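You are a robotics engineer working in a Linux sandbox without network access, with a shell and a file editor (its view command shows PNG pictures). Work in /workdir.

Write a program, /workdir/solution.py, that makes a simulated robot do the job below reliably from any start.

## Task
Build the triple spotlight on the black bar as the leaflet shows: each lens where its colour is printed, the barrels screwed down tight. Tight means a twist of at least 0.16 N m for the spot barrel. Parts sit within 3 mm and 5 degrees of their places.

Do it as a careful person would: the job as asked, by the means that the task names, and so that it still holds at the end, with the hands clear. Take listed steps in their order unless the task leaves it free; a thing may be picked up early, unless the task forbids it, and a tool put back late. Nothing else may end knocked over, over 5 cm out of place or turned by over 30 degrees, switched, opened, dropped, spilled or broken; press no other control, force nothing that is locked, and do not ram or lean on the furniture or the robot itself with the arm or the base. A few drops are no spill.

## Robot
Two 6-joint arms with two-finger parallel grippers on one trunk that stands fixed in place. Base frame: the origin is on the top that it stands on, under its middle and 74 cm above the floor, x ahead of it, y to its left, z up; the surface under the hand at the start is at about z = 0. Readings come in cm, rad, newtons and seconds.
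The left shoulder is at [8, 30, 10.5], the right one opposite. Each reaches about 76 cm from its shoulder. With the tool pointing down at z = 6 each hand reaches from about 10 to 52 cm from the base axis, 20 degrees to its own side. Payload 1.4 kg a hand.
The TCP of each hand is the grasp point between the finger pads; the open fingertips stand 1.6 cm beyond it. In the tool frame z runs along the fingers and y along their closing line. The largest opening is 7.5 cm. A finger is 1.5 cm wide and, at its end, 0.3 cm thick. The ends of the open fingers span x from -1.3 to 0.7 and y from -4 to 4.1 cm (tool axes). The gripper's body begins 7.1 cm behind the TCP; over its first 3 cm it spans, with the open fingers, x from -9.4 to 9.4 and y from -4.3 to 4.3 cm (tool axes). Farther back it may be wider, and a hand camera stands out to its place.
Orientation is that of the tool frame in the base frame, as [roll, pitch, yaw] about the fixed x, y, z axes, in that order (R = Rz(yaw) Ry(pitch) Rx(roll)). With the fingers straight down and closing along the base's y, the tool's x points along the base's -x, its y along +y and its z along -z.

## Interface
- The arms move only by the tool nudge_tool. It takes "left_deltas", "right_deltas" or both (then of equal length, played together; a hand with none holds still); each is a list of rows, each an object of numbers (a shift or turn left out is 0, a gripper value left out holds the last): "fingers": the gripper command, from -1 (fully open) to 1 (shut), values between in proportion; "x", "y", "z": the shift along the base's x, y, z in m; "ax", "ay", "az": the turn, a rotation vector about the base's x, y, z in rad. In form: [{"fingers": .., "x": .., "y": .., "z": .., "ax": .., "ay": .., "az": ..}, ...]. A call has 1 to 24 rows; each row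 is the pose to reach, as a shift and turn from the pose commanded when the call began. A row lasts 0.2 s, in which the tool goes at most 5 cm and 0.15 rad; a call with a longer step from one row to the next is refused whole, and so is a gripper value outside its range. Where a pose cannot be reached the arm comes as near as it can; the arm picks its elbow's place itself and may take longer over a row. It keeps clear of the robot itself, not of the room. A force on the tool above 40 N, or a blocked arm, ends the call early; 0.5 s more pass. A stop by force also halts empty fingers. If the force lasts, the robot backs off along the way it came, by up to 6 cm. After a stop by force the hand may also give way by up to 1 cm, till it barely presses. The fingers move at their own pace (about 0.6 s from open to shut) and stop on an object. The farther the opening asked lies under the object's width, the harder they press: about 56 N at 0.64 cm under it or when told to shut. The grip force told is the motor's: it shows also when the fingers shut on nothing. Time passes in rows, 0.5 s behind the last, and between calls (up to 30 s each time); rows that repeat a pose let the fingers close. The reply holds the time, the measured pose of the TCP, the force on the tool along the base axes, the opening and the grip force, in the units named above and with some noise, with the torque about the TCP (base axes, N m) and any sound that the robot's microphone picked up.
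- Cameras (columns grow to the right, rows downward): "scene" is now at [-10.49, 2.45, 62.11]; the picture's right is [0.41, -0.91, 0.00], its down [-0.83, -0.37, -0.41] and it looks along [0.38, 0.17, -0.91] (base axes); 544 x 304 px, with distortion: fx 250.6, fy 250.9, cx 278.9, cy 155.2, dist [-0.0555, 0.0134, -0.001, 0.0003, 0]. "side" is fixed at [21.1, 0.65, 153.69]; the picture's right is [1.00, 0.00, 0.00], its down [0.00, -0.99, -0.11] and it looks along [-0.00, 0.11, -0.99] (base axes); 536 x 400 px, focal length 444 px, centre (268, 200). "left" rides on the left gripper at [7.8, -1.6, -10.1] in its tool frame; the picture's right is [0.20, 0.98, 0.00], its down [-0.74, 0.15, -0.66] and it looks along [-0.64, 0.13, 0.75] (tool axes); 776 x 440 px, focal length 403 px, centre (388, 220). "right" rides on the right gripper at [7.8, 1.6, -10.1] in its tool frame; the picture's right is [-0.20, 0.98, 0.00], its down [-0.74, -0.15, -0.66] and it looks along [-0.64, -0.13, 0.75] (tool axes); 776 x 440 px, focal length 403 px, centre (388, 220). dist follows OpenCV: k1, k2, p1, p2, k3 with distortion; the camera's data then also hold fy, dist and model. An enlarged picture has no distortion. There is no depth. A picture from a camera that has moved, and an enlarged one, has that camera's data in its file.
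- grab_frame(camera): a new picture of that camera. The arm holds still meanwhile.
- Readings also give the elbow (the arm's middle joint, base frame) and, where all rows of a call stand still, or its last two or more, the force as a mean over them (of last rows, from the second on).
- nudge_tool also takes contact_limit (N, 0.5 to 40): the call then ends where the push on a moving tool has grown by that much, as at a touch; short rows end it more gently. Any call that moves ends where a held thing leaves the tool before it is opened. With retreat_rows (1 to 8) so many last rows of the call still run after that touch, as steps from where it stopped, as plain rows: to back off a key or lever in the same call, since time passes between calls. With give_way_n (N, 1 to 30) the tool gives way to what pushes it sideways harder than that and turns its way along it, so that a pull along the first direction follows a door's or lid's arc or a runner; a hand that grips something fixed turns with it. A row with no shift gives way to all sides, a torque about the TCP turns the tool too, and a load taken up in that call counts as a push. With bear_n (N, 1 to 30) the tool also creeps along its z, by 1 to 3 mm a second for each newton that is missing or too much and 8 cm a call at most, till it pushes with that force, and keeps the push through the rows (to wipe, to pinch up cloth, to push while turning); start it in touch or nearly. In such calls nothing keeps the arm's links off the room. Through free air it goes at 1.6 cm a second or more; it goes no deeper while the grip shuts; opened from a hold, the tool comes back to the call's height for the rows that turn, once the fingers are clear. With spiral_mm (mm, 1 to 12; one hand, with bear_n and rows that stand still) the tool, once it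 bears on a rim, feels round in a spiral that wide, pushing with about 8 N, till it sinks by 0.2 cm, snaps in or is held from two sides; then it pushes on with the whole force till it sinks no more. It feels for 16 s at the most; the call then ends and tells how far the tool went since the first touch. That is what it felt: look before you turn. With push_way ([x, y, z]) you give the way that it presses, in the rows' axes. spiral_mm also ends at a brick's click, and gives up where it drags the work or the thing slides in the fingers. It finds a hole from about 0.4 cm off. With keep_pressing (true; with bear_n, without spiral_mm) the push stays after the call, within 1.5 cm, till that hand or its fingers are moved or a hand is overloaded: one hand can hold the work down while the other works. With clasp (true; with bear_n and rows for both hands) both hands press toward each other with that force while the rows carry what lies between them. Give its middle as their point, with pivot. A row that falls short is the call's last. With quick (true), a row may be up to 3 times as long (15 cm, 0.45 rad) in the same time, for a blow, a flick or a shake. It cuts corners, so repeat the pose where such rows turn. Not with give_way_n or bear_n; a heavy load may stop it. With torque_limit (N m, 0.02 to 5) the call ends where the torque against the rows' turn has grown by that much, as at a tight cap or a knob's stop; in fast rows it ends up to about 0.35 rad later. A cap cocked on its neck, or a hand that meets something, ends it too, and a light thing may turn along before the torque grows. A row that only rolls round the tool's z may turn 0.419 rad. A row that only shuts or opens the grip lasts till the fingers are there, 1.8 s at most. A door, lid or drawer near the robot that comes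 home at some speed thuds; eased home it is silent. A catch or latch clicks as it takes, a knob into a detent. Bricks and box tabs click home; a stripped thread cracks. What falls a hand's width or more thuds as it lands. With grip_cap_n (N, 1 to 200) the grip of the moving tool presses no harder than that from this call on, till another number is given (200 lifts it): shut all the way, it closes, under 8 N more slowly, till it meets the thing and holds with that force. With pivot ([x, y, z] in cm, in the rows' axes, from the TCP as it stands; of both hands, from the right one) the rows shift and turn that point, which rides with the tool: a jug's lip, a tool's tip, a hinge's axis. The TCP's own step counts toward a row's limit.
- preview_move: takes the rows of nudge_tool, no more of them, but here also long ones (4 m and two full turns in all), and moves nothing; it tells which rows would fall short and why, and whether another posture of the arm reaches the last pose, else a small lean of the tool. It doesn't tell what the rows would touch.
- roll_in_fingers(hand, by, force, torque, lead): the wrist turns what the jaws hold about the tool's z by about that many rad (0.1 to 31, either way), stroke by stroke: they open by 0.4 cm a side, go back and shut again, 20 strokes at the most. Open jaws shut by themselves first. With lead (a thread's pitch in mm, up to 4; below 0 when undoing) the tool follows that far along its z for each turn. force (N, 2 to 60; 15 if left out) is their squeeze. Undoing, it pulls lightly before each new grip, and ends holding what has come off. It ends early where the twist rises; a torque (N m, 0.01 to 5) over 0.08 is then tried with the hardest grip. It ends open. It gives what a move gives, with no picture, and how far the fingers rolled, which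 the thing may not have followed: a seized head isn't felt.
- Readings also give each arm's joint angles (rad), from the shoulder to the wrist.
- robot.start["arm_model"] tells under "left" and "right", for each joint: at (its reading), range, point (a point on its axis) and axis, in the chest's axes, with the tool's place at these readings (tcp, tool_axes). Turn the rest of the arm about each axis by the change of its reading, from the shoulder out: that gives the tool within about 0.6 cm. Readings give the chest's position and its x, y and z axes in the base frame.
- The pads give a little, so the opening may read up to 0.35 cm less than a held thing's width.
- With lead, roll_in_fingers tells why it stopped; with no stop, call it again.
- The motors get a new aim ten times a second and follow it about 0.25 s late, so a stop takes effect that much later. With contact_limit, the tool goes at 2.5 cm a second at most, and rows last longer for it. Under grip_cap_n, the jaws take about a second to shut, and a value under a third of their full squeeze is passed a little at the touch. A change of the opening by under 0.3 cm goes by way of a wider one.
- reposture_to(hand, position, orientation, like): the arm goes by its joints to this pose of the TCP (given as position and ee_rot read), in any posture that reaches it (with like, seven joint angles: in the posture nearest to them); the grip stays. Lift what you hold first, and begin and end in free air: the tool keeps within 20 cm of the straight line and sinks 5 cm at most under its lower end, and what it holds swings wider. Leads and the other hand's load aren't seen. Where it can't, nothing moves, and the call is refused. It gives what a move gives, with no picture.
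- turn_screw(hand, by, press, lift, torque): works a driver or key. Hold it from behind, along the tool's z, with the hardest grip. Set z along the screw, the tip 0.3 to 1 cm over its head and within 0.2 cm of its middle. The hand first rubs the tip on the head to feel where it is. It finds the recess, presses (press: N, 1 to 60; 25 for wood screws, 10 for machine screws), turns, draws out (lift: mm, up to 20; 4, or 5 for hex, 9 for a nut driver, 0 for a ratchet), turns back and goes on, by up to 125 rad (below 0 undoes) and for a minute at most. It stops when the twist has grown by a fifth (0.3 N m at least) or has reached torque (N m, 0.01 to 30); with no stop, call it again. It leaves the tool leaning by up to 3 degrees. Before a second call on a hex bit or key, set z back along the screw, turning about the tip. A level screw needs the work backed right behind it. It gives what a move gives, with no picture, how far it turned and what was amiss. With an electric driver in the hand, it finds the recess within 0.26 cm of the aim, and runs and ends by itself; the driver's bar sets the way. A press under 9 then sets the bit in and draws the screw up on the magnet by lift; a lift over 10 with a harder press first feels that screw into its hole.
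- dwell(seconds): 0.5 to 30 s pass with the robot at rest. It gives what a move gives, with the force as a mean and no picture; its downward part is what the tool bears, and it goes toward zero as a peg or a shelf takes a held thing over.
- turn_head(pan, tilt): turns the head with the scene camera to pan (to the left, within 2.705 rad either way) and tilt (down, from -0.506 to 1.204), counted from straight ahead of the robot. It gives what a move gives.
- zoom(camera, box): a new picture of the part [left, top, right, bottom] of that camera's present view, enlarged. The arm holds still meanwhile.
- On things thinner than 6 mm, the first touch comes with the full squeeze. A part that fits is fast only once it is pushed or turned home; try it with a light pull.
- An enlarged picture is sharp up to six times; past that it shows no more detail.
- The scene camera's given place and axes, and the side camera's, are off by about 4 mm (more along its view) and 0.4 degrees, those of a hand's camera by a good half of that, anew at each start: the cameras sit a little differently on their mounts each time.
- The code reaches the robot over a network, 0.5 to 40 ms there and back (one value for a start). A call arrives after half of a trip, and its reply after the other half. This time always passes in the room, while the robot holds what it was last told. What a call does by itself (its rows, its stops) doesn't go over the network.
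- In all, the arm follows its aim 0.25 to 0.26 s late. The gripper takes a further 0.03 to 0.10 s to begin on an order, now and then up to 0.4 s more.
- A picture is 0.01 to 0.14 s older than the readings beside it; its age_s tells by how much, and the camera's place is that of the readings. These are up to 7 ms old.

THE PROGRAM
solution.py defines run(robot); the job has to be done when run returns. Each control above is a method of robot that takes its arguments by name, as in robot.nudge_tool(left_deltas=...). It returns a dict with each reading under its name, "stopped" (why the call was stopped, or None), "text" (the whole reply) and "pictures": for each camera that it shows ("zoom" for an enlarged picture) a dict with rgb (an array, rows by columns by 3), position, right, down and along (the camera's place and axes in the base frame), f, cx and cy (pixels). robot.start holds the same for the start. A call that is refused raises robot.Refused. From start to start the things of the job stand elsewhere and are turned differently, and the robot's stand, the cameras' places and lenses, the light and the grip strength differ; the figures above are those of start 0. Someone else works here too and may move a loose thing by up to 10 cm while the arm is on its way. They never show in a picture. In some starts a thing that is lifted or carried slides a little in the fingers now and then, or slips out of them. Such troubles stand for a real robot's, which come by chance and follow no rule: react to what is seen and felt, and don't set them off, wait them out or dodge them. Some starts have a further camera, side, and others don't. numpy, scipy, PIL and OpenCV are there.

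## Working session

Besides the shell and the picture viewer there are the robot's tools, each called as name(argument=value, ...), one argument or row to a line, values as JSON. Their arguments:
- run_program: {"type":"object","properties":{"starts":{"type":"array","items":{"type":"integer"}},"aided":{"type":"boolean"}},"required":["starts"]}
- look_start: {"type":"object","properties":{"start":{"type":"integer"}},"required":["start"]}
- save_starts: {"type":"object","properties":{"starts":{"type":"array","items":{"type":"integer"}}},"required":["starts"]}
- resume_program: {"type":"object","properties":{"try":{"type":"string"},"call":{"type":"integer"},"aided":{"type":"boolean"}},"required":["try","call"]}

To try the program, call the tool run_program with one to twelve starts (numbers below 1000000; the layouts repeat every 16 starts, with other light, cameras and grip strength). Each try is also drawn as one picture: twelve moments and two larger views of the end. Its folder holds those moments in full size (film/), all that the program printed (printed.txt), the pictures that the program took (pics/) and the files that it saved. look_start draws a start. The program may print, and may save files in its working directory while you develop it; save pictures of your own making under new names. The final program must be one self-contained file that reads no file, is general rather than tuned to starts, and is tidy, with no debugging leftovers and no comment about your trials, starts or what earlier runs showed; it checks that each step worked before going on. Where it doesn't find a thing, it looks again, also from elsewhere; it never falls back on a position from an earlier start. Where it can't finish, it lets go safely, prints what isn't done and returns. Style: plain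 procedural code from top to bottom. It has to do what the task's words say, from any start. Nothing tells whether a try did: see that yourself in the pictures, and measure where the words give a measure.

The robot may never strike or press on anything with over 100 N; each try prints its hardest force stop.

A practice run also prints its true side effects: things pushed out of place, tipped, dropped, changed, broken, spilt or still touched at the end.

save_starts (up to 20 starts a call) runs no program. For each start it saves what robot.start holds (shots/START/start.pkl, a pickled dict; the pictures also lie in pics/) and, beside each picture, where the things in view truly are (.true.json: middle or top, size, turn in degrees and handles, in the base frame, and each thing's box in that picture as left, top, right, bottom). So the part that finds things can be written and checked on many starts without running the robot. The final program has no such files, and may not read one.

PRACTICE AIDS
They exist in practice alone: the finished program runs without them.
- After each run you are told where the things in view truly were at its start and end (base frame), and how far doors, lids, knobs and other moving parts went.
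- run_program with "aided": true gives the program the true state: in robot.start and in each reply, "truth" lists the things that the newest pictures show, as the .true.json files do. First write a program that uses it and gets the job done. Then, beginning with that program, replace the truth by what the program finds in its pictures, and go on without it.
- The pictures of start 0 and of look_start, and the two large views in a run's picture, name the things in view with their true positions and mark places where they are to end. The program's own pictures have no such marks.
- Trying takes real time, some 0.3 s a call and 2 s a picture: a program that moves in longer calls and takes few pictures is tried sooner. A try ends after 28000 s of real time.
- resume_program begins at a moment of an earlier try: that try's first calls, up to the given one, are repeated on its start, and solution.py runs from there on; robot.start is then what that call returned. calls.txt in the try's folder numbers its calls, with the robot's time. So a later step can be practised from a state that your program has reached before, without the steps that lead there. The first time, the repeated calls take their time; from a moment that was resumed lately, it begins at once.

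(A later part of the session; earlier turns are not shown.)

```bash
cd /workdir; cat src/40_move.py src/50_plan.py
```

```text
# ---------------------------------------------------------------- moving

def take_readings(reply):
    for hand in HANDS:
        angles = np.array(reply[hand + "_joint angles"])[[0, 1, 3, 4, 5, 6]] - [0, 0, 0, 0, np.pi / 2, 0]
        ARMS[hand].update(read=angles * READING_SIGNS[hand], width=reply[hand + "_grip_width"],
                          twist=reply[hand + "_wrist_torque"][2])
    return reply


def camera_pose(picture):
    left, _, right = np.linalg.svd(np.array([picture["right"], picture["down"], picture["along"]]).T)
    return pose(picture["position"], left @ right)


def set_up_arms(robot):
    """read: the joints' readings; command: what they were last told; slant and rise: the readings' error."""
    for hand in HANDS:
        points = np.array(robot.start["arm_model"][hand]["point"]) + robot.start["chest position"]
        ARMS[hand] = dict(shoulder=np.array([points[0, 0], points[0, 1], points[1, 2]]), slant=np.zeros(3),
                          rise=0.0, way=np.ones(6), fingers=-1.0, held=None)
    take_readings(robot.start)
    for hand in HANDS:
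        arm, picture = ARMS[hand], robot.start["pictures"][hand]
        arm["command"] = arm["read"].copy()
        arm["drawn mount"] = inverse(tool_now(hand)) @ camera_pose(picture)
        arm["mount"] = arm["drawn mount"].copy()


def lag(way):
    return np.where(way > 0, LAG_RISING, -LAG_FALLING)


def send(robot, hand, commands, **options):
    """Plays joint commands as rows of the tool's pose, splitting those that are too long."""
    arm = ARMS[hand]
    steps, last = [], arm["command"]
    for command in commands:
        change = inverse(read_pose(hand, last)) @ read_pose(hand, command)
        count = int(max(np.linalg.norm(change[:3, 3]) / 4.5, np.linalg.norm(turn_vector(change)) / 0.135)) + 1
        steps += list(np.linspace(last, command, count + 1)[1:])
        last = command
    for first in range(0, len(steps), 24):
        origin, rows = read_pose(hand, arm["command"]), []
        for command in steps[first:first + 24]:
            tool = read_pose(hand, command)
            values = np.r_[(tool - origin)[:3, 3] / 100, turn_vector(tool @ inverse(origin)), arm["fingers"]]
            rows.append(dict(zip(("x", "y", "z", "ax", "ay", "az", "fingers"), values.tolist())))
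        reply = take_readings(robot.nudge_tool(**{hand + "_deltas": rows}, **options))
        arm["command"] = arm["read"].copy() if reply["stopped"] else command
        if reply["stopped"]:
            break
    return reply


def follow(robot, hand, path, free=True, **options):
    """Leads the joints along a path, each command running ahead by the joint's friction.

    In free air, whatever a joint misses at the end corrects the record of its command.
    """
    arm = ARMS[hand]
    commands, last, run_up = [], arm["read"], np.zeros(6)
    for joints in list(path) + [path[-1]] * 2:
        aim = np.clip(joints, LOW + 0.03, HIGH - 0.03)
        way = np.where(np.abs(aim - last) > 1e-5, np.sign(aim - last), arm["way"])
        run_up = np.where(way == arm["way"], run_up, 0) + np.abs(aim - last)
        commands.append(aim + lag(way))
        arm["way"], last = way, aim
    reply = send(robot, hand, commands, **options)
    if arm["held"] and arm["width"] < arm["held"]["width"] - 1.0:
        kind, arm["held"] = arm["held"]["kind"], None
        raise Setback("a %s slipped out of the %s hand" % (kind, hand))
    if free and reply["stopped"]:
        raise Setback("the %s arm was stopped: %s" % (hand, reply["stopped"]))
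    if free:
        miss = arm["read"] - last
        small = np.clip(miss, -0.006, 0.006)
        arm["command"] = arm["command"] + miss - small * np.where(run_up > 0.012, 0.4, 1.0)
    return reply


def nearest_joints(hand, tool):
    """Joints for the pose, leaning the tool outward as little as the arm's reach demands."""
    side = turn([0, 0, bearing(hand, tool[:3, 3])]) @ [0, -1.0, 0]
    for tilt in np.arange(0, 1.0, 0.01):
        joints = joints_for(hand, about(tool[:3, 3], turn(side * tilt)) @ tool)
        if joints is not None and joints[3] < HIGH[3] - 0.035:
            return joints
    raise Setback("a place is out of the %s arm's reach" % hand)


def straight(hand, start, end, step=2.0):
    twist = turn_vector(end @ inverse(start))
    shift = (end - start)[:3, 3]
    count = int(max(np.linalg.norm(shift) / step, np.linalg.norm(twist) / (0.05 * step))) + 1
    return [nearest_joints(hand, pose(start[:3, 3] + share * shift, turn(share * twist) @ start[:3, :3]))
            for share in np.linspace(0, 1, count + 1)[1:]]


def glide(robot, hand, tool, step=2.0, **options):
    return follow(robot, hand, straight(hand, tool_now(hand), tool, step), **options)


def run_in(hand, tool, height):
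    """A path that ends by coming straight down, with every joint last moving the same way each time."""
    top = raised(tool, height)
    above, final = nearest_joints(hand, top), nearest_joints(hand, tool)
    back = above - np.where(final - above < -1e-4, -1, 1) * [0.012, 0.016, 0.016, 0.02, 0.02, 0.02]
    path = straight(hand, tool_now(hand), tool_pose(hand, back))
    return path + list(np.linspace(back, above, 4)) + straight(hand, top, tool, 0.25)


def settle(robot, hand, tool, height=0.8):
    return follow(robot, hand, run_in(hand, tool, height))


def sink_by(robot, hand, depth, **options):
    """Goes on straight down from a run-in, keeping the commands' lead over the joints."""
    arm, tool = ARMS[hand], tool_now(hand)
    path = straight(hand, tool, raised(tool, -depth), 0.25)
    return send(robot, hand, [joints + arm["command"] - arm["read"] for joints in path + path[-1:]], **options)


def relax(robot, hand):
    """Takes the load off what the hand presses on."""
    send(robot, hand, [ARMS[hand]["read"]] * 2)


def lift(robot, hand, height):
    glide(robot, hand, raised(tool_now(hand), height), 0.8)


def set_opening(robot, hand, width, **options):
    ARMS[hand]["fingers"] = float(np.clip(1 - width / 3.75, -1, 1))
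    return send(robot, hand, [ARMS[hand]["command"]] * 3, **options)


class Setback(Exception):
    """A step did not work; it may be tried again from a fresh look."""


# ---------------------------------------------------------------- looking with a hand's camera

def enlarged(robot, camera, middle, half_height):
    """A picture of part of the camera's view, which has no distortion."""
    size = np.array(robot.start["pictures"][camera]["rgb"].shape[1::-1], float)
    half = size / size[1] * np.clip(half_height, size[1] / 12, size[1] / 2)
    middle = np.clip(middle, half, size - half)
    box = np.round(np.r_[middle - half, middle + half]).astype(int).tolist()
    picture = robot.zoom(camera=camera, box=box)["pictures"]["zoom"]
    return dict(rgb=picture["rgb"], pose=camera_pose(picture), f=picture["f"],
                centre=np.array([picture["cx"], picture["cy"]]))


def hand_view(robot, hand, point=None, radius=100.0):
    """A picture from the hand that shows so many cm around the point."""
    arm, lens = ARMS[hand], robot.start["pictures"][hand]
    whole = dict(pose=tool_now(hand) @ arm["mount"], f=lens["f"], centre=np.array([lens["cx"], lens["cy"]]))
    point = whole["pose"][:3, 3] + 15 * whole["pose"][:3, 2] if point is None else point
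    view = enlarged(robot, hand, project(whole, point), radius * pixels_per_cm(whole, point))
    joints = read_joints(hand, view["pose"] @ inverse(arm["drawn mount"]))
    if joints is not None and np.abs(joints - arm["read"]).max() < 0.05:
        arm["read"] = joints
    return aim_view(view, hand)


def aim_view(view, hand):
    tool = tool_now(hand)
    view.update(pose=tool @ ARMS[hand]["mount"], tool=tool, width=ARMS[hand]["width"])
    return view


def level(hand, view, placed, yaw=None):
    """Corrects the arm's readings so that a thing seen stands upright on the table; gives its pose then."""
    arm, point = ARMS[hand], tool_now(hand)[:3, 3]
    rotation = turn(unit(np.cross(placed[:3, 2], UP)) * lean_of(placed))
    if yaw is not None:
        rotation = turn([0, 0, wrapped(yaw - yaw_of(rotation @ placed[:3, :3]))]) @ rotation
    placed = about(point, rotation) @ placed
    slant = turn([0, 0, -bearing(hand, point)]) @ turn_vector(rotation @ slant_at(hand, point))
    rise = arm["rise"] - placed[2, 3]
    if np.linalg.norm(slant) > 0.22 or abs(rise) > 2.5:
        raise Setback("a sighting does not fit the %s arm's readings" % hand)
    arm.update(slant=slant, rise=rise)
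    aim_view(view, hand)
    return raised(placed, -placed[2, 3])


def calibrate_mount(robot, hand):
    """Finds how the camera really sits on the hand from the outline of the open fingers."""
    arm = ARMS[hand]
    tool = tool_now(hand)
    view = hand_view(robot, hand, carry(tool, (0, 0, -1)), 5.0)
    del view["tool"]
    group = [("fingers", np.eye(4))]
    seen = search_shift(view, visible_edges(view, group, tool), 0.8, 0.9) @ tool
    seen, confirmed = fit_edges(view, group, seen, (0.3, 0.006, 0.006))
    if confirmed > 0.6:
        arm["mount"] = inverse(seen) @ view["pose"]
    return confirmed > 0.6


# ---------------------------------------------------------------- choosing grasps and ways that are clear

def extent(kind):
    """A part's radius and height."""
    solids = PARTS[kind]["solids"]
    return solids[0][0], 3.6 if kind == "sink" else solids[-1][2]


def open_width(kind):
    return min(7.5, 2 * extent(kind)[0] + 2.2)


def hand_points(width):
    """Points on the fingers, the gripper's body and the camera, in the tool frame."""
    points = [np.array(list(itertools.product((6.2, 7.8, 9.4), (-3.2, -1.6, 0, 1.6, 3.2), (-8.2, -11.5))))]
    points.append(np.array(list(itertools.product(np.linspace(-9.4, 1.5, 6), np.linspace(-4.3, 4.3, 5), (-7.1, -14)))))
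    for side in (-1, 1):
        corners = finger_points(width, side)
        for a, b in ((0, 1), (1, 2), (2, 3), (3, 4), (2, 5), (4, 5), (5, 8), (6, 7), (7, 8)):
            points.append(np.linspace(corners[a], corners[b], 5))
    return np.vstack(points)


def robot_columns(working):
    """Standing cylinders (x, y, radius, top) for the head's leaning mast, the idle arm and the other one's base."""
    columns = [(2.0, 0.0, 5.5, 1.5)] + [(1.5 - 0.25 * z, 0.0, 3.2, z + 4.0) for z in range(0, 40, 4)]
    return columns + [(*ARMS[hand]["shoulder"][:2], *((4.8, 8.0) if hand == working else (7.0, 45.0)))
                      for hand in HANDS]


def columns_of(world, hand, without=None):
    """The same for all that stands on the table, except for one loose thing or one stack."""
    columns = robot_columns(hand)
    columns += [(*thing["pose"][:2, 3], *extent(thing["kind"])) for thing in world["loose"] if thing is not without]
    if world["bar"] is not None:
        columns += [(*carry(world["bar"], (x, 0, 0))[:2], 4.6, BAR_TOP) for x in np.linspace(-13, 13, 9)]
        for x, stack in zip(SEATS, world["stacks"]):
            top = PARTS[stack[-1]]["seat"] + extent(stack[-1])[1] if stack else COLLAR_TOP
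            if stack is not without:
                columns.append((*carry(world["bar"], (x, 0, 0))[:2], 2.8 if "barrel" in stack else 2.4, top))
    return np.array(columns)


def clearances(points, columns):
    sideways = np.hypot(points[:, :1] - columns[:, 0], points[:, 1:2] - columns[:, 1]) - columns[:, 2]
    return np.maximum(sideways, points[:, 2:] - columns[:, 3]).min(1)


def gap_to_upper_arm(hand, joints, points):
    offsets = (points - ARMS[hand]["shoulder"]) @ turn([0, 0, joints[0]]) - [2.0, 0, 0]
    along = np.array([np.sin(joints[1]), 0, np.cos(joints[1])])
    return np.linalg.norm(offsets - np.clip(offsets @ along, 0, 26.4)[:, None] * along, axis=1).min() - 4.0


def overhang(world, points):
    return sample(world["overhang"], (points[None, :, :2] - MAP_LOW)[..., ::-1] + 0.5)[0]


def crowding(world, hand, joints, points, columns):
    """How near the hand comes to things: a cost, and the least gap. What stands past the bare table may lean back."""
    points = carry(tool_pose(hand, joints), points)
    gap = min(clearances(points, columns).min(), gap_to_upper_arm(hand, joints, points))
    beyond = overhang(world, points) + 2.0
    cost = 0.12 * max(0.0, beyond.max()) + 0.5 * max(0.0, (beyond - 0.4 * points[:, 2]).max())
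    return cost + 1.5 * max(0.0, 1.6 - gap) ** 2, gap


def strain(world, hand, tools, points, columns):
    """What speaks against working at these poses: little room for the joints or around the hand."""
    costs = []
    for tool in tools:
        joints = joints_for(hand, tool)
        if joint_room(joints) < 0.04:
            return np.inf
        cost, gap = crowding(world, hand, joints, points, columns)
        if gap < 0.2:
            return np.inf
        costs.append(cost + 12 * max(0.0, 0.16 - joint_room(joints)) + 0.1 * abs(joints[5]))
    return max(costs)


def grasp_pose(kind, position, heading, tilt):
    """The tool's pose with the pads' ends on the part's axis and their lowest corner at the part's grip height."""
    rotation = pointing(heading, tilt)
    across = np.clip(0.05 + 0.6 * tilt, -0.2, 0.3)
    corner = FINGER_INNER[0 if tilt > 0 else 1, 0]
    point = position + UP * (PARTS[kind]["tip"] + (corner - across) * np.sin(tilt))
    return pose(point - rotation @ [across, 0, 1.48], rotation)


def grasp_costs(world, hand, kind, position, without, rise):
    """The strain of each tilt and heading at a place and so far above it. After setbacks the choice varies."""
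    points, columns = hand_points(open_width(kind)), columns_of(world, hand, without)
    columns = columns[np.linalg.norm(columns[:, :2] - position[:2], axis=1) < 26]
    columns = np.vstack([columns, robot_columns(hand)[:1]])
    costs = np.full((len(TILTS), len(HEADINGS)), np.inf)
    for (i, tilt), (j, heading) in itertools.product(enumerate(TILTS), enumerate(HEADINGS)):
        tool = grasp_pose(kind, position, heading, tilt)
        costs[i, j] = strain(world, hand, (tool, raised(tool, rise)), points, columns) + abs(tilt)
    return costs + 0.4 * min(world["setbacks"], 3) * np.random.default_rng(world["setbacks"]).random(costs.shape)


def seat_position(world, kind, seat):
    return carry(world["bar"], (SEATS[seat], 0, PARTS[kind]["seat"]))


def seat_costs(world, hand, kind, seat):
    """The same at a seat. Looking along the bar, the camera would see little of it past a barrel."""
    position, rise = seat_position(world, kind, seat), PARTS[kind]["depth"] + 1.2
    blindness = (0.6 if kind == "barrel" else 0.1) * np.cos(HEADINGS - yaw_of(world["bar"])) ** 2
    return grasp_costs(world, hand, kind, position, world["stacks"][seat], rise) + 8 * TILTS[:, None] ** 2 + blindness


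def cheapest(start, end, steps=None):
    """The best grasp for a move: its cost, tilt and the headings at both ends, so many steps apart if given."""
    steps = range(len(HEADINGS)) if steps is None else steps
    costs = np.array([start + np.roll(end, -step, axis=1) for step in steps])
    k, i, j = np.unravel_index(costs.argmin(), costs.shape)
    return dict(cost=costs[k, i, j], tilt=TILTS[i], heading=HEADINGS[j], end_heading=HEADINGS[j] + HEADINGS[1] * steps[k])


def free_spots(world, hands, without=None, count=4):
    """Bare places on the table that lie well for these hands."""
    places = level_grid((6, -60), (50, 60), 2.0, 0.0).reshape(-1, 3)
    room = np.minimum(clearances(places, columns_of(world, None, without)), -overhang(world, places) - 2)
    costs = np.maximum(0, 7.5 - room) ** 2 + np.where(room < 4, np.inf, 0)
    for hand in hands:
        costs += 0.15 * np.maximum(0, np.abs(np.linalg.norm((places - ARMS[hand]["shoulder"])[:, :2], axis=1) - 28) - 8) ** 2
    spots = []
    for index in np.argsort(costs):
        if len(spots) < count and costs[index] < np.inf and all(np.linalg.norm(places[index] - s) > 7 for s in spots):
            spots.append(places[index])
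    return spots


def direct_move(world, thing, start, end):
    steps = None
    if thing["kind"] in KEYED:
        step = int(round((yaw_of(world["bar"]) - yaw_of(thing["pose"])) / HEADINGS[1]))
        steps = (step, step + len(HEADINGS) // 2)
    return cheapest(start, end, steps)


def choose_move(world, kind, things, hands):
    """The next move of one of these things: to a seat, or first to a spot from which it is easier to fit."""
    seats = [seat for seat, stack in enumerate(world["stacks"]) if kind not in stack]
    at_seat = {(hand, seat): seat_costs(world, hand, kind, seat) for hand in HANDS for seat in seats}
    moves, at_spot = [], []
    for thing, hand in itertools.product(things, hands):
        start = grasp_costs(world, hand, kind, thing["pose"][:3, 3], thing, 2.5)
        for seat in [seat for seat in seats if thing["colour"] in (None, world["colours"][seat])]:
            move = dict(thing=thing, hand=hand, seat=seat, spot=None, **direct_move(world, thing, start, at_seat[hand, seat]))
            moves.append(move)
            if move["cost"] < 3 or start.min() == np.inf:
                continue
            at_spot = at_spot or [(spot, {side: grasp_costs(world, side, kind, spot, None, 2.5) for side in HANDS})
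                                  for spot in free_spots(world, HANDS) + free_spots(world, hands[:1], count=1)]
            for spot, costs in at_spot:
                onward = min(cheapest(costs[side], at_seat[side, seat])["cost"] for side in HANDS)
                relay = cheapest(start, costs[hand])
                moves.append({**move, **relay, "spot": spot, "cost": relay["cost"] + onward + 2 + 3 * thing["relays"]})

    def best(thing, seat):
        fitting = [move for move in moves if move["thing"] is thing and move["seat"] == seat]
        return min(fitting, key=lambda move: move["cost"], default=dict(cost=np.inf))

    count = min(len(things), len(seats))
    plans = [[best(thing, seat) for thing, seat in zip(some, order)]
             for some in itertools.combinations(things, count) for order in itertools.permutations(seats, count)]
    plan = min(plans, key=lambda plan: sum(min(move["cost"], 1e3) for move in plan))
    move = min(plan, key=lambda move: move["cost"])
    if move["cost"] == np.inf:
        raise Setback("no %s can be taken to the bar" % kind)
    return move


def cruising_height(hand):
    """The TCP's height at which the hand and its load pass over everything."""
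    held = ARMS[hand]["held"]
    return 14.5 + (PARTS[held["kind"]]["tip"] if held else 0)


def at_least(tool, height):
    return raised(tool, max(0.0, height - tool[2, 3]))


def swing_over(hand, start, end, radius):
    """A way between two poses at cruising height, the arm being drawn in to the radius while it swings."""
    stops = []
    for tool in (start, end):
        offset = (tool[:3, 3] - ARMS[hand]["shoulder"]) * [1, 1, 0]
        stops.append(pose(-unit(offset) * max(0.0, np.linalg.norm(offset) - radius)) @ tool)
    stops = [nearest_joints(hand, tool) for tool in (start, *stops, end)]
    path = []
    for first, last in zip(stops, stops[1:]):
        length = np.linalg.norm((tool_pose(hand, last) - tool_pose(hand, first))[:3, 3])
        for joints in np.linspace(first, last, int(max(length / 3.2, np.abs(last - first).max() / 0.11)) + 2)[1:]:
            path.append(nearest_joints(hand, at_least(tool_pose(hand, joints), cruising_height(hand))))
    return path


def travel(robot, world, hand, tool):
    """Rises, swings over on the clearest way and comes down to the pose."""
    now, points, columns = tool_now(hand), hand_points(7.5), columns_of(world, hand)
    start, end = at_least(now, cruising_height(hand)), at_least(tool, cruising_height(hand))
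    ways = [swing_over(hand, start, end, radius) for radius in (99, 44, 38, 32, 26, 20)]
    way = min(ways, key=lambda way: sum(crowding(world, hand, joints, points, columns)[0] ** 2 + 0.01 for joints in way))
    follow(robot, hand, straight(hand, now, start, 2.5) + way + straight(hand, end, tool))


def around_shoulder(hand, swing, radius, turned=0.0):
    """A pose at a safe height; the swing and the hand's turn count outward."""
    side = np.sign(ARMS[hand]["shoulder"][1])
    position = ARMS[hand]["shoulder"] * [1, 1, 0] + turn([0, 0, side * swing]) @ [radius, 0, 0]
    return pose(position + UP * max(17.0, cruising_height(hand)), pointing(side * (swing + turned)))


def park(robot, world, hand):
    place = around_shoulder(hand, 1.05, 19.0)
    if np.linalg.norm(tool_now(hand) - place) > 3:
        travel(robot, world, hand, place)
```

```bash
cd /workdir; cat src/60_map.py src/70_handle.py
```

```text
# ---------------------------------------------------------------- mapping the table

def alone(kind):
    return [(kind, np.eye(4))]


def assembly(world, without=None):
    """The bar and all that is fitted to it, as a rigid group; one (seat, kind) may be left out."""
    return alone("bar") + [(kind, pose((SEATS[seat], 0, PARTS[kind]["seat"])))
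                           for seat, stack in enumerate(world["stacks"]) for kind in stack if (seat, kind) != without]


def sweep(robot, pans, dips):
    """Enlarged pictures from the head, side by side and one below the other."""
    lens, views = robot.start["pictures"]["scene"], []
    for pan in pans:
        robot.turn_head(pan=pan, tilt=1.01)
        for dip in dips:
            middle = np.array([lens["cx"], lens["cy"] + lens["f"] * np.tan(dip)])
            views.append(enlarged(robot, "scene", middle, 0.22 * lens["f"]))
    return views


def head_view(robot, point, radius):
    """A picture from the head that shows so many cm around the point."""
    robot.turn_head(pan=float(np.arctan2(point[1], point[0] + 10)), tilt=1.01)
    picture = robot.grab_frame(camera="scene")["pictures"]["scene"]
    whole = dict(pose=camera_pose(picture), f=picture["f"], centre=np.array([picture["cx"], picture["cy"]]))
    return enlarged(robot, "scene", project(whole, point), radius * pixels_per_cm(whole, point))


def read_colours(world, view):
    warmth = printed_warmth(view, world["bar"])
    if world["colours"] is None and max(warmth) > 0.06 and min(warmth) < -0.06:
        world["colours"] = [("blue", "white", "amber")[rank] for rank in np.argsort(np.argsort(warmth))]


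def find_bar(robot, world, views):
    guesses, group = [spot_bar(views)], assembly(world)
    if world["bar"] is not None:
        half_turns = np.round(wrapped(yaw_of(world["bar"]) - yaw_of(guesses[0])) / np.pi)
        guesses = [guesses[0] @ upright((0, 0, 0), np.pi * half_turns), world["bar"]]
    for bar in guesses:
        view = head_view(robot, carry(bar, (0, 0, 3)), 14)
        bar = search_shift(view, visible_edges(view, group, bar), 2.0, 0.5) @ bar
        bar, confirmed = fit_edges(view, group, bar, (0.7, 0.01, 0.04), reach=0.4)
        if confirmed > CONFIRMED:
            world["bar"] = upright(bar[:3, 3] * [1, 1, 0], yaw_of(bar))
            return read_colours(world, view)
    raise Setback("the bar was not found")


def loose_parts(world, view):
    """The parts in a picture that stand on the bare table, and not on the bar."""
    solids = [solid for kind, local in assembly(world) for solid in solids_of(kind, world["bar"] @ local)]
    things = []
    for thing in spot_parts(view):
        top = carry(thing["pose"], [(0, 0, PARTS[thing["kind"]]["face"][1])])
        if overhang(world, top)[0] < 1.5 and not hidden(top, view["pose"][:3, 3], solids, 0.0)[0]:
            things.append(dict(thing, pose=search_yaw(view, thing["kind"], thing["pose"]), relays=0))
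    return things


def label(thing):
    return thing["kind"], thing["colour"]


def missing(world):
    """The parts still to be fitted whose places are not known."""
    wanted = Counter((kind, colour if kind == "lens" else None)
                     for stack, colour in zip(world["stacks"], world["colours"]) for kind in PARTS if kind not in stack)
    return wanted - Counter(map(label, world["loose"] + [arm["held"] for arm in ARMS.values() if arm["held"]]))


def add_unknown(world, things):
    """Adds those things to the map that are not in it yet."""
    for thing in things:
        if all(distance(thing, known) > (5.5 if label(known) == label(thing) else 3.5) for known in world["loose"]):
            world["loose"].append(thing)


def make_way(robot, world, hand):
    park(robot, world, HANDS[1 - HANDS.index(hand)])


def look_for_colours(robot, world):
    for hand, seat in itertools.product(HANDS, range(len(SEATS))):
        place = carry(world["bar"], (SEATS[seat], 0, 18))
        tool = pose(place, pointing(bearing(hand, place)))
        if world["colours"] is None and joint_room(joints_for(hand, raised(tool, -8))) > 0.1:
            make_way(robot, world, hand)
            travel(robot, world, hand, tool)
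            view = hand_view(robot, hand)
            if sight_bar(world, hand, view, seat, 2.5, assembly(world)):
                read_colours(world, view)
    if world["colours"] is None:
        raise Setback("the colours on the bar could not be read")


def survey(robot, world):
    """Maps the table from the head. A part that does not show is taken from the last map, or sought by hand."""
    for hand in HANDS:
        park(robot, world, hand)
    views = sweep(robot, np.linspace(-1.2, 1.2, 5) + 0.2 * np.sin(2.0 * world["setbacks"]), (-0.29, 0.0, 0.29))
    world["overhang"] = overhang_map(world["first views"] + views)
    find_bar(robot, world, views)
    earlier = world["loose"] or distinct([thing for view in world["first views"] for thing in loose_parts(world, view)])
    world["loose"] = distinct([thing for view in views for thing in loose_parts(world, view)])
    look_for_colours(robot, world)
    for thing in earlier:
        if label(thing) in missing(world):
            add_unknown(world, [thing])
    for lookout, hand in itertools.product(LOOKOUTS, HANDS):
        if missing(world) and not ARMS[hand]["held"]:
            make_way(robot, world, hand)
            travel(robot, world, hand, around_shoulder(hand, *lookout))
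            add_unknown(world, loose_parts(world, hand_view(robot, hand)))


# ---------------------------------------------------------------- picking up and setting down

def fit_part(view, kind, placed, reach, spread, yaw_reach=0.0):
    """Seeks a part within the reach of where it is expected; gives its pose and how well the picture confirms it."""
    placed = search_shift(view, visible_edges(view, alone(kind), placed), reach, min(reach, 1.5)) @ placed
    placed, confirmed = fit_edges(view, alone(kind), placed, spread, reach=min(0.25, reach / 2))
    if yaw_reach:
        placed = search_yaw(view, kind, placed, yaw_reach)
        placed, confirmed = fit_edges(view, alone(kind), placed, spread, reach=0.12)
    return placed, confirmed


def sight_loose(robot, hand, thing, reach, spread):
    """Brings a loose part's pose up to date from a close picture; tells whether the part is there."""
    radius, height = extent(thing["kind"])
    view = hand_view(robot, hand, carry(thing["pose"], (0, 0, 0.6 * height)), radius + 0.25 * height + reach + 0.2)
    placed, confirmed = fit_part(view, thing["kind"], thing["pose"], reach, spread, np.pi / 2)
    if confirmed > CONFIRMED:
        thing["pose"] = level(hand, view, placed)
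    return confirmed > CONFIRMED


def forget(world, thing):
    world["loose"] = [other for other in world["loose"] if other is not thing]


def grasp_of(move):
    return grasp_pose(move["thing"]["kind"], move["thing"]["pose"][:3, 3], move["heading"], move["tilt"])


def approach(robot, world, move):
    """Takes the hand over the part and looks; tells whether the move still suits what it sees."""
    hand, thing = move["hand"], move["thing"]
    planned = dict(thing)
    make_way(robot, world, hand)
    ARMS[hand]["fingers"] = 1 - open_width(thing["kind"]) / 3.75
    travel(robot, world, hand, grasp_of(move) @ pose((0, 0, -9)))
    seen = loose_parts(world, hand_view(robot, hand))
    for other in seen:
        if label(other) == label(thing) and distance(other, planned) < 3.5:
            thing["pose"] = other["pose"]
    if not sight_loose(robot, hand, thing, 2.5, (2, 0.06, 1)):
        forget(world, thing)
        raise Setback("a %s is no longer where it was" % thing["kind"])
    count = len(world["loose"])
    add_unknown(world, seen)
    turned = wrapped(yaw_of(thing["pose"]) - yaw_of(planned["pose"]), np.pi) if thing["kind"] in KEYED else 0.0
    return distance(thing, planned) < 2.0 and abs(turned) < 0.15 and len(world["loose"]) == count


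def grip(robot, hand, kind, force=FIRM_GRIP):
    """Shuts the fingers; tells whether they hold something as wide as that kind of part."""
    set_opening(robot, hand, 0.0, grip_cap_n=force)
    return -0.5 < ARMS[hand]["width"] - 2 * extent(kind)[0] < 0.3


def pick_up(robot, world, move):
    hand, thing = move["hand"], move["thing"]
    arm, kind = ARMS[hand], thing["kind"]
    above = extent(kind)[1] - PARTS[kind]["tip"] + 0.5
    for height, reach, spread in [(above, 0.8, (1, 0.02, 0.1))] + [(0.0, 0.4, (1, 0.01, 0.05))] * 4:
        settle(robot, hand, raised(grasp_of(move), height))
        if not sight_loose(robot, hand, thing, reach, spread):
            raise Setback("a %s was lost from sight" % kind)
        miss = (tool_now(hand) - grasp_of(move))[:3, 3]
        if np.linalg.norm(miss[:2]) < 0.2 and abs(miss[2]) < 0.1:
            break
    if not grip(robot, hand, kind):
        raise Setback("the fingers missed a %s" % kind)
    forget(world, thing)
    arm["held"] = dict(thing, pose=inverse(tool_now(hand)) @ thing["pose"], width=arm["width"],
                       end_yaw=yaw_of(thing["pose"]) + move["end_heading"] - move["heading"])
    lift(robot, hand, 2.5)


def let_go(robot, hand):
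    """Opens the fingers without any load on them; gives the part with its pose."""
    arm = ARMS[hand]
    held, arm["held"] = arm["held"], None
    relax(robot, hand)
    thing = dict(held, pose=tool_now(hand) @ held["pose"])
    set_opening(robot, hand, open_width(held["kind"]))
    return thing


def set_down(robot, world, hand, spot):
    held = ARMS[hand]["held"]
    tool = upright(spot, held["end_yaw"]) @ inverse(held["pose"])
    make_way(robot, world, hand)
    travel(robot, world, hand, raised(tool, 9.0))
    add_unknown(world, loose_parts(world, hand_view(robot, hand)))
    if clearances(spot[None], columns_of(world, hand))[0] < 3.5:
        raise Setback("the spot chosen for a %s is taken" % held["kind"])
    settle(robot, hand, raised(tool, 1.2))
    for _ in range(6):
        height = tool_now(hand)[2, 3]
        sink_by(robot, hand, 0.7)
        if height - tool_now(hand)[2, 3] < 0.3:
            break
    thing = let_go(robot, hand)
    world["loose"].append(dict(thing, pose=upright(thing["pose"][:3, 3] * [1, 1, 0], yaw_of(thing["pose"])),
                               relays=thing["relays"] + 1))
    lift(robot, hand, extent(held["kind"])[1] + 1.0)


# ---------------------------------------------------------------- fitting a part

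def sight_bar(world, hand, view, seat, reach, group, blockers=()):
    """Brings the bar's pose up to date, seeking it within the reach; tells whether the picture confirms it."""
    bar = world["bar"]
    middle = carry(bar, (SEATS[seat], 0, max(local[2, 3] for _, local in group) + 1.0))
    edges = visible_edges(view, group, bar, blockers)
    shift = search_shift(view, edges[np.linalg.norm(edges[:, :2] - middle[:2], axis=1) < 5.5], reach, min(reach, 1.8))
    bar = shift @ bar
    if reach > 1:
        bar = search_turn(view, visible_edges(view, group, bar, blockers), carry(shift, middle), 0.1) @ bar
    spread = (2, 0.05, 0.08) if reach > 1 else (0.5, 0.01, 0.01)
    bar, confirmed = fit_edges(view, group, bar, spread, blockers, 0.4 if reach > 1 else 0.25)
    if confirmed > CONFIRMED:
        world["bar"] = level(hand, view, bar, yaw_of(world["bar"]))
    return confirmed > CONFIRMED


def sight_held(hand, view):
    """Brings the held part's pose in the hand up to date; it may have slid in the fingers."""
    held = ARMS[hand]["held"]
    expected = view["tool"] @ held["pose"]
    placed, confirmed = fit_part(view, held["kind"], expected, 0.3, (0.3, 0.02, 0.05))
    if confirmed < 0.65:
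        placed, confirmed = max((placed, confirmed), fit_part(view, held["kind"], expected, 1.5, (1, 0.2, 0.2), 0.3),
                                key=lambda fit: fit[1])
    if confirmed < CONFIRMED:
        raise Setback("a %s does not show in the fingers" % held["kind"])
    held["pose"] = inverse(view["tool"]) @ placed
    return placed


def seat_pose(world, kind, seat, yaw):
    """The pose of a fitted part, as near to the yaw as its key allows."""
    place = world["bar"] @ pose((SEATS[seat], 0, PARTS[kind]["seat"]))
    yaw = wrapped(yaw - yaw_of(place))
    return place @ upright((0, 0, 0), np.round(yaw / np.pi) * np.pi if kind in KEYED else yaw)


def fitting_pose(world, hand, seat, height):
    """The tool's pose with the held part so high over its seat."""
    held = ARMS[hand]["held"]
    return raised(seat_pose(world, held["kind"], seat, held["end_yaw"]), height) @ inverse(held["pose"])


def measure(robot, world, hand, seat, reach=0.3):
    """Looks at the held part and the bar; gives the part's pose as seen from its seat."""
    held = ARMS[hand]["held"]
    kind = held["kind"]
    middle = carry(tool_now(hand) @ held["pose"], (0, 0, extent(kind)[1] / 2 - 0.8))
    for reach in (reach, 2.5):
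        view = hand_view(robot, hand, middle, 100.0 if reach > 1 or kind == "barrel" else 4.5)
        if sight_bar(world, hand, view, seat, reach, assembly(world), [(kind, sight_held(hand, view))]):
            return inverse(seat_pose(world, kind, seat, held["end_yaw"])) @ tool_now(hand) @ held["pose"]
    raise Setback("the bar is no longer where it was")


def line_up(robot, world, hand, seat, height, within):
    """Brings the held part to hang so high over its seat; gives its pose from there and whether it is in line."""
    for _ in range(4):
        settle(robot, hand, fitting_pose(world, hand, seat, height))
        offset = measure(robot, world, hand, seat)
        if np.linalg.norm(offset[:2, 3]) < within and lean_of(offset) < 0.04 and abs(yaw_of(offset)) < 0.035:
            break
    return offset


def slide_in(robot, world, hand, seat):
    """Lets the held part down into its seat, feeling for the way in if it stands on the rim."""
    arm = ARMS[hand]
    depth = PARTS[arm["held"]["kind"]]["depth"]
    for attempt in range(4):
        offset = line_up(robot, world, hand, seat, depth + 0.3, 0.06)
        if attempt % 2:
            send(robot, hand, [arm["command"]] * 4, bear_n=8, spiral_mm=3, push_way=[0, 0, -1])
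            arm["command"] = nearest_joints(hand, raised(tool_now(hand), -0.8))
        else:
            sink_by(robot, hand, offset[2, 3] - depth + 0.6)
        offset = measure(robot, world, hand, seat)
        for _ in range(2):
            if 0.06 < offset[2, 3] < depth - 0.2:
                sink_by(robot, hand, offset[2, 3] + 0.4)
                offset = measure(robot, world, hand, seat)
        if offset[2, 3] < 0.15:
            return
        relax(robot, hand)
        lift(robot, hand, depth + 1.0 - offset[2, 3])
    raise Setback("a %s would not go into its seat" % arm["held"]["kind"])


def slip_over(robot, world, hand, seat):
    """Lowers the held barrel over the stack, stage by stage, until it rests on the thread."""
    depth = PARTS["barrel"]["depth"]
    offset = line_up(robot, world, hand, seat, depth + 0.5, 0.12)
    sink_by(robot, hand, offset[2, 3] - depth + 1.0)
    if measure(robot, world, hand, seat)[2, 3] > depth - 0.5:
        raise Setback("a barrel would not go over its lens")
    glide(robot, hand, fitting_pose(world, hand, seat, 3.5), 0.5)
    measure(robot, world, hand, seat)
    for _ in range(3):
        offset = line_up(robot, world, hand, seat, 1.5, 0.08)
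        sink_by(robot, hand, offset[2, 3] + 0.1)
        offset = measure(robot, world, hand, seat)
        if offset[2, 3] < 0.7 and lean_of(offset) < 0.05:
            return
        relax(robot, hand)
    raise Setback("a barrel would not go onto its thread")


def inspect(robot, world, hand, seat, kind, local, reach=0.5):
    """Looks at the uppermost part on a seat, expected at that pose on the bar; gives the pose that it has there."""
    for reach in (reach, 2.5):
        view = hand_view(robot, hand, carry(world["bar"] @ local, (0, 0, 0)), 100 if reach > 1 or kind == "barrel" else 5.5)
        if sight_bar(world, hand, view, seat, reach, assembly(world, (seat, kind)) + [(kind, local)]):
            placed, confirmed = fit_part(view, kind, world["bar"] @ local, 0.6, (0.4, 0.06, 0.06))
            if confirmed > CONFIRMED and sight_bar(world, hand, view, seat, 0.1, assembly(world, (seat, kind)), [(kind, placed)]):
                return inverse(world["bar"]) @ fit_part(view, kind, world["bar"] @ local, 0.6, (0.4, 0.06, 0.06))[0]
    raise Setback("a %s does not show on the bar" % kind)


def mount(robot, world, hand, seat):
    """Fits the held part, lets go and checks that it sits; if it does not, takes it again."""
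    arm = ARMS[hand]
    kind = arm["held"]["kind"]
    over = fitting_pose(world, hand, seat, PARTS[kind]["depth"] + 3.5)
    travel(robot, world, hand, over @ pose((0, 5.0 if kind == "barrel" else 0.0, 0)))
    measure(robot, world, hand, seat, 2.5)
    for _ in range(3):
        (slip_over if kind == "barrel" else slide_in)(robot, world, hand, seat)
        in_hand = arm["held"]["pose"]
        thing = let_go(robot, hand)
        lift(robot, hand, 1.5)
        local = inspect(robot, world, hand, seat, kind, inverse(world["bar"]) @ thing["pose"])
        offset = inverse(seat_pose(world, kind, seat, thing["end_yaw"])) @ world["bar"] @ local
        if np.linalg.norm(offset[:2, 3]) < 0.25 and offset[2, 3] < (0.75 if kind == "barrel" else 0.2) and lean_of(offset) < 0.07:
            world["stacks"][seat].append(kind)
            return
        settle(robot, hand, world["bar"] @ local @ inverse(in_hand))
        if not grip(robot, hand, kind):
            break
        arm["held"] = dict(thing, pose=in_hand)
        lift(robot, hand, 1.5)
    raise Setback("a %s does not sit as it should" % kind)


# ---------------------------------------------------------------- screwing a barrel down

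def plan_strokes(world, seat):
    """The hand and the tilt with which the barrel is turned best, and the headings along a stroke."""
    options = []
    for hand in HANDS:
        costs = grasp_costs(world, hand, "barrel", seat_position(world, "barrel", seat), world["stacks"][seat], 2.0)
        for steps in range(3, 25, 3):
            worst = np.max([np.roll(costs, step, axis=1) for step in range(steps + 1)], axis=0) + 8 * TILTS[:, None] ** 2
            i, j = np.unravel_index(worst.argmin(), worst.shape)
            options.append((worst[i, j] + 15 / steps, hand, TILTS[i], HEADINGS[j], steps))
    cost, hand, tilt, first, steps = min(options)
    if cost == np.inf:
        raise Setback("a barrel is out of reach")
    return hand, tilt, first - 0.95 * HEADINGS[1] * np.arange(steps + 1)


def stroke(robot, hand, grasps, snug):
    """Grips the barrel, turns it along these poses while pressing it down lightly, lets go and turns back.

    A snug barrel is gripped firmly and turned step by step until it is tight. Returns the greatest twist read.
    """
    if not grip(robot, hand, "barrel", FIRM_GRIP if snug else LIGHT_GRIP):
        raise Setback("the fingers missed a barrel")
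    path = [nearest_joints(hand, raised(tool, -0.5)) for tool in grasps]
    twist, passed = 0.0, 1
    while passed < (min(len(path), 8) if snug else len(path)) and twist < TIGHT_TWIST:
        piece = np.linspace(path[passed - 1], path[passed], 3)[1:] if snug else path[1:]
        for part in np.array_split(piece, 2):
            if twist < TIGHT_TWIST:
                follow(robot, hand, part, free=False)
                twist = max(twist, ARMS[hand]["twist"])
        passed = passed + 1 if snug else len(path)
    relax(robot, hand)
    set_opening(robot, hand, 7.5)
    follow(robot, hand, [nearest_joints(hand, tool) for tool in grasps[passed - 2::-1]])
    return twist


def screw_down(robot, world, seat):
    hand, tilt, headings = plan_strokes(world, seat)
    local = pose((SEATS[seat], 0, PARTS["barrel"]["seat"] + 0.3))

    def grasps():
        return [grasp_pose("barrel", carry(world["bar"], local[:3, 3]), heading, tilt) for heading in headings]

    make_way(robot, world, hand)
    ARMS[hand]["fingers"] = -1.0
    travel(robot, world, hand, raised(grasps()[0], 4.0))
    local = inspect(robot, world, hand, seat, "barrel", local, 2.5)
    twist, tight = 0.0, False
    for _ in range(int(45 / (headings[0] - headings[-1]))):
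        for _ in range(3):
            if np.linalg.norm((tool_now(hand) - grasps()[0])[:3, 3]) > 0.35:
                settle(robot, hand, grasps()[0])
                local = inspect(robot, world, hand, seat, "barrel", local)
        snug = twist > SNUG_TWIST
        twist = stroke(robot, hand, grasps(), snug)
        local = inspect(robot, world, hand, seat, "barrel", local)
        tight = snug and twist >= TIGHT_TWIST
        if tight:
            break
    if not tight or local[2, 3] > PARTS["barrel"]["seat"] + 0.28 or lean_of(local) > 0.06:
        raise Setback("a barrel is not down and tight")
    world["tight"][seat] = True
```

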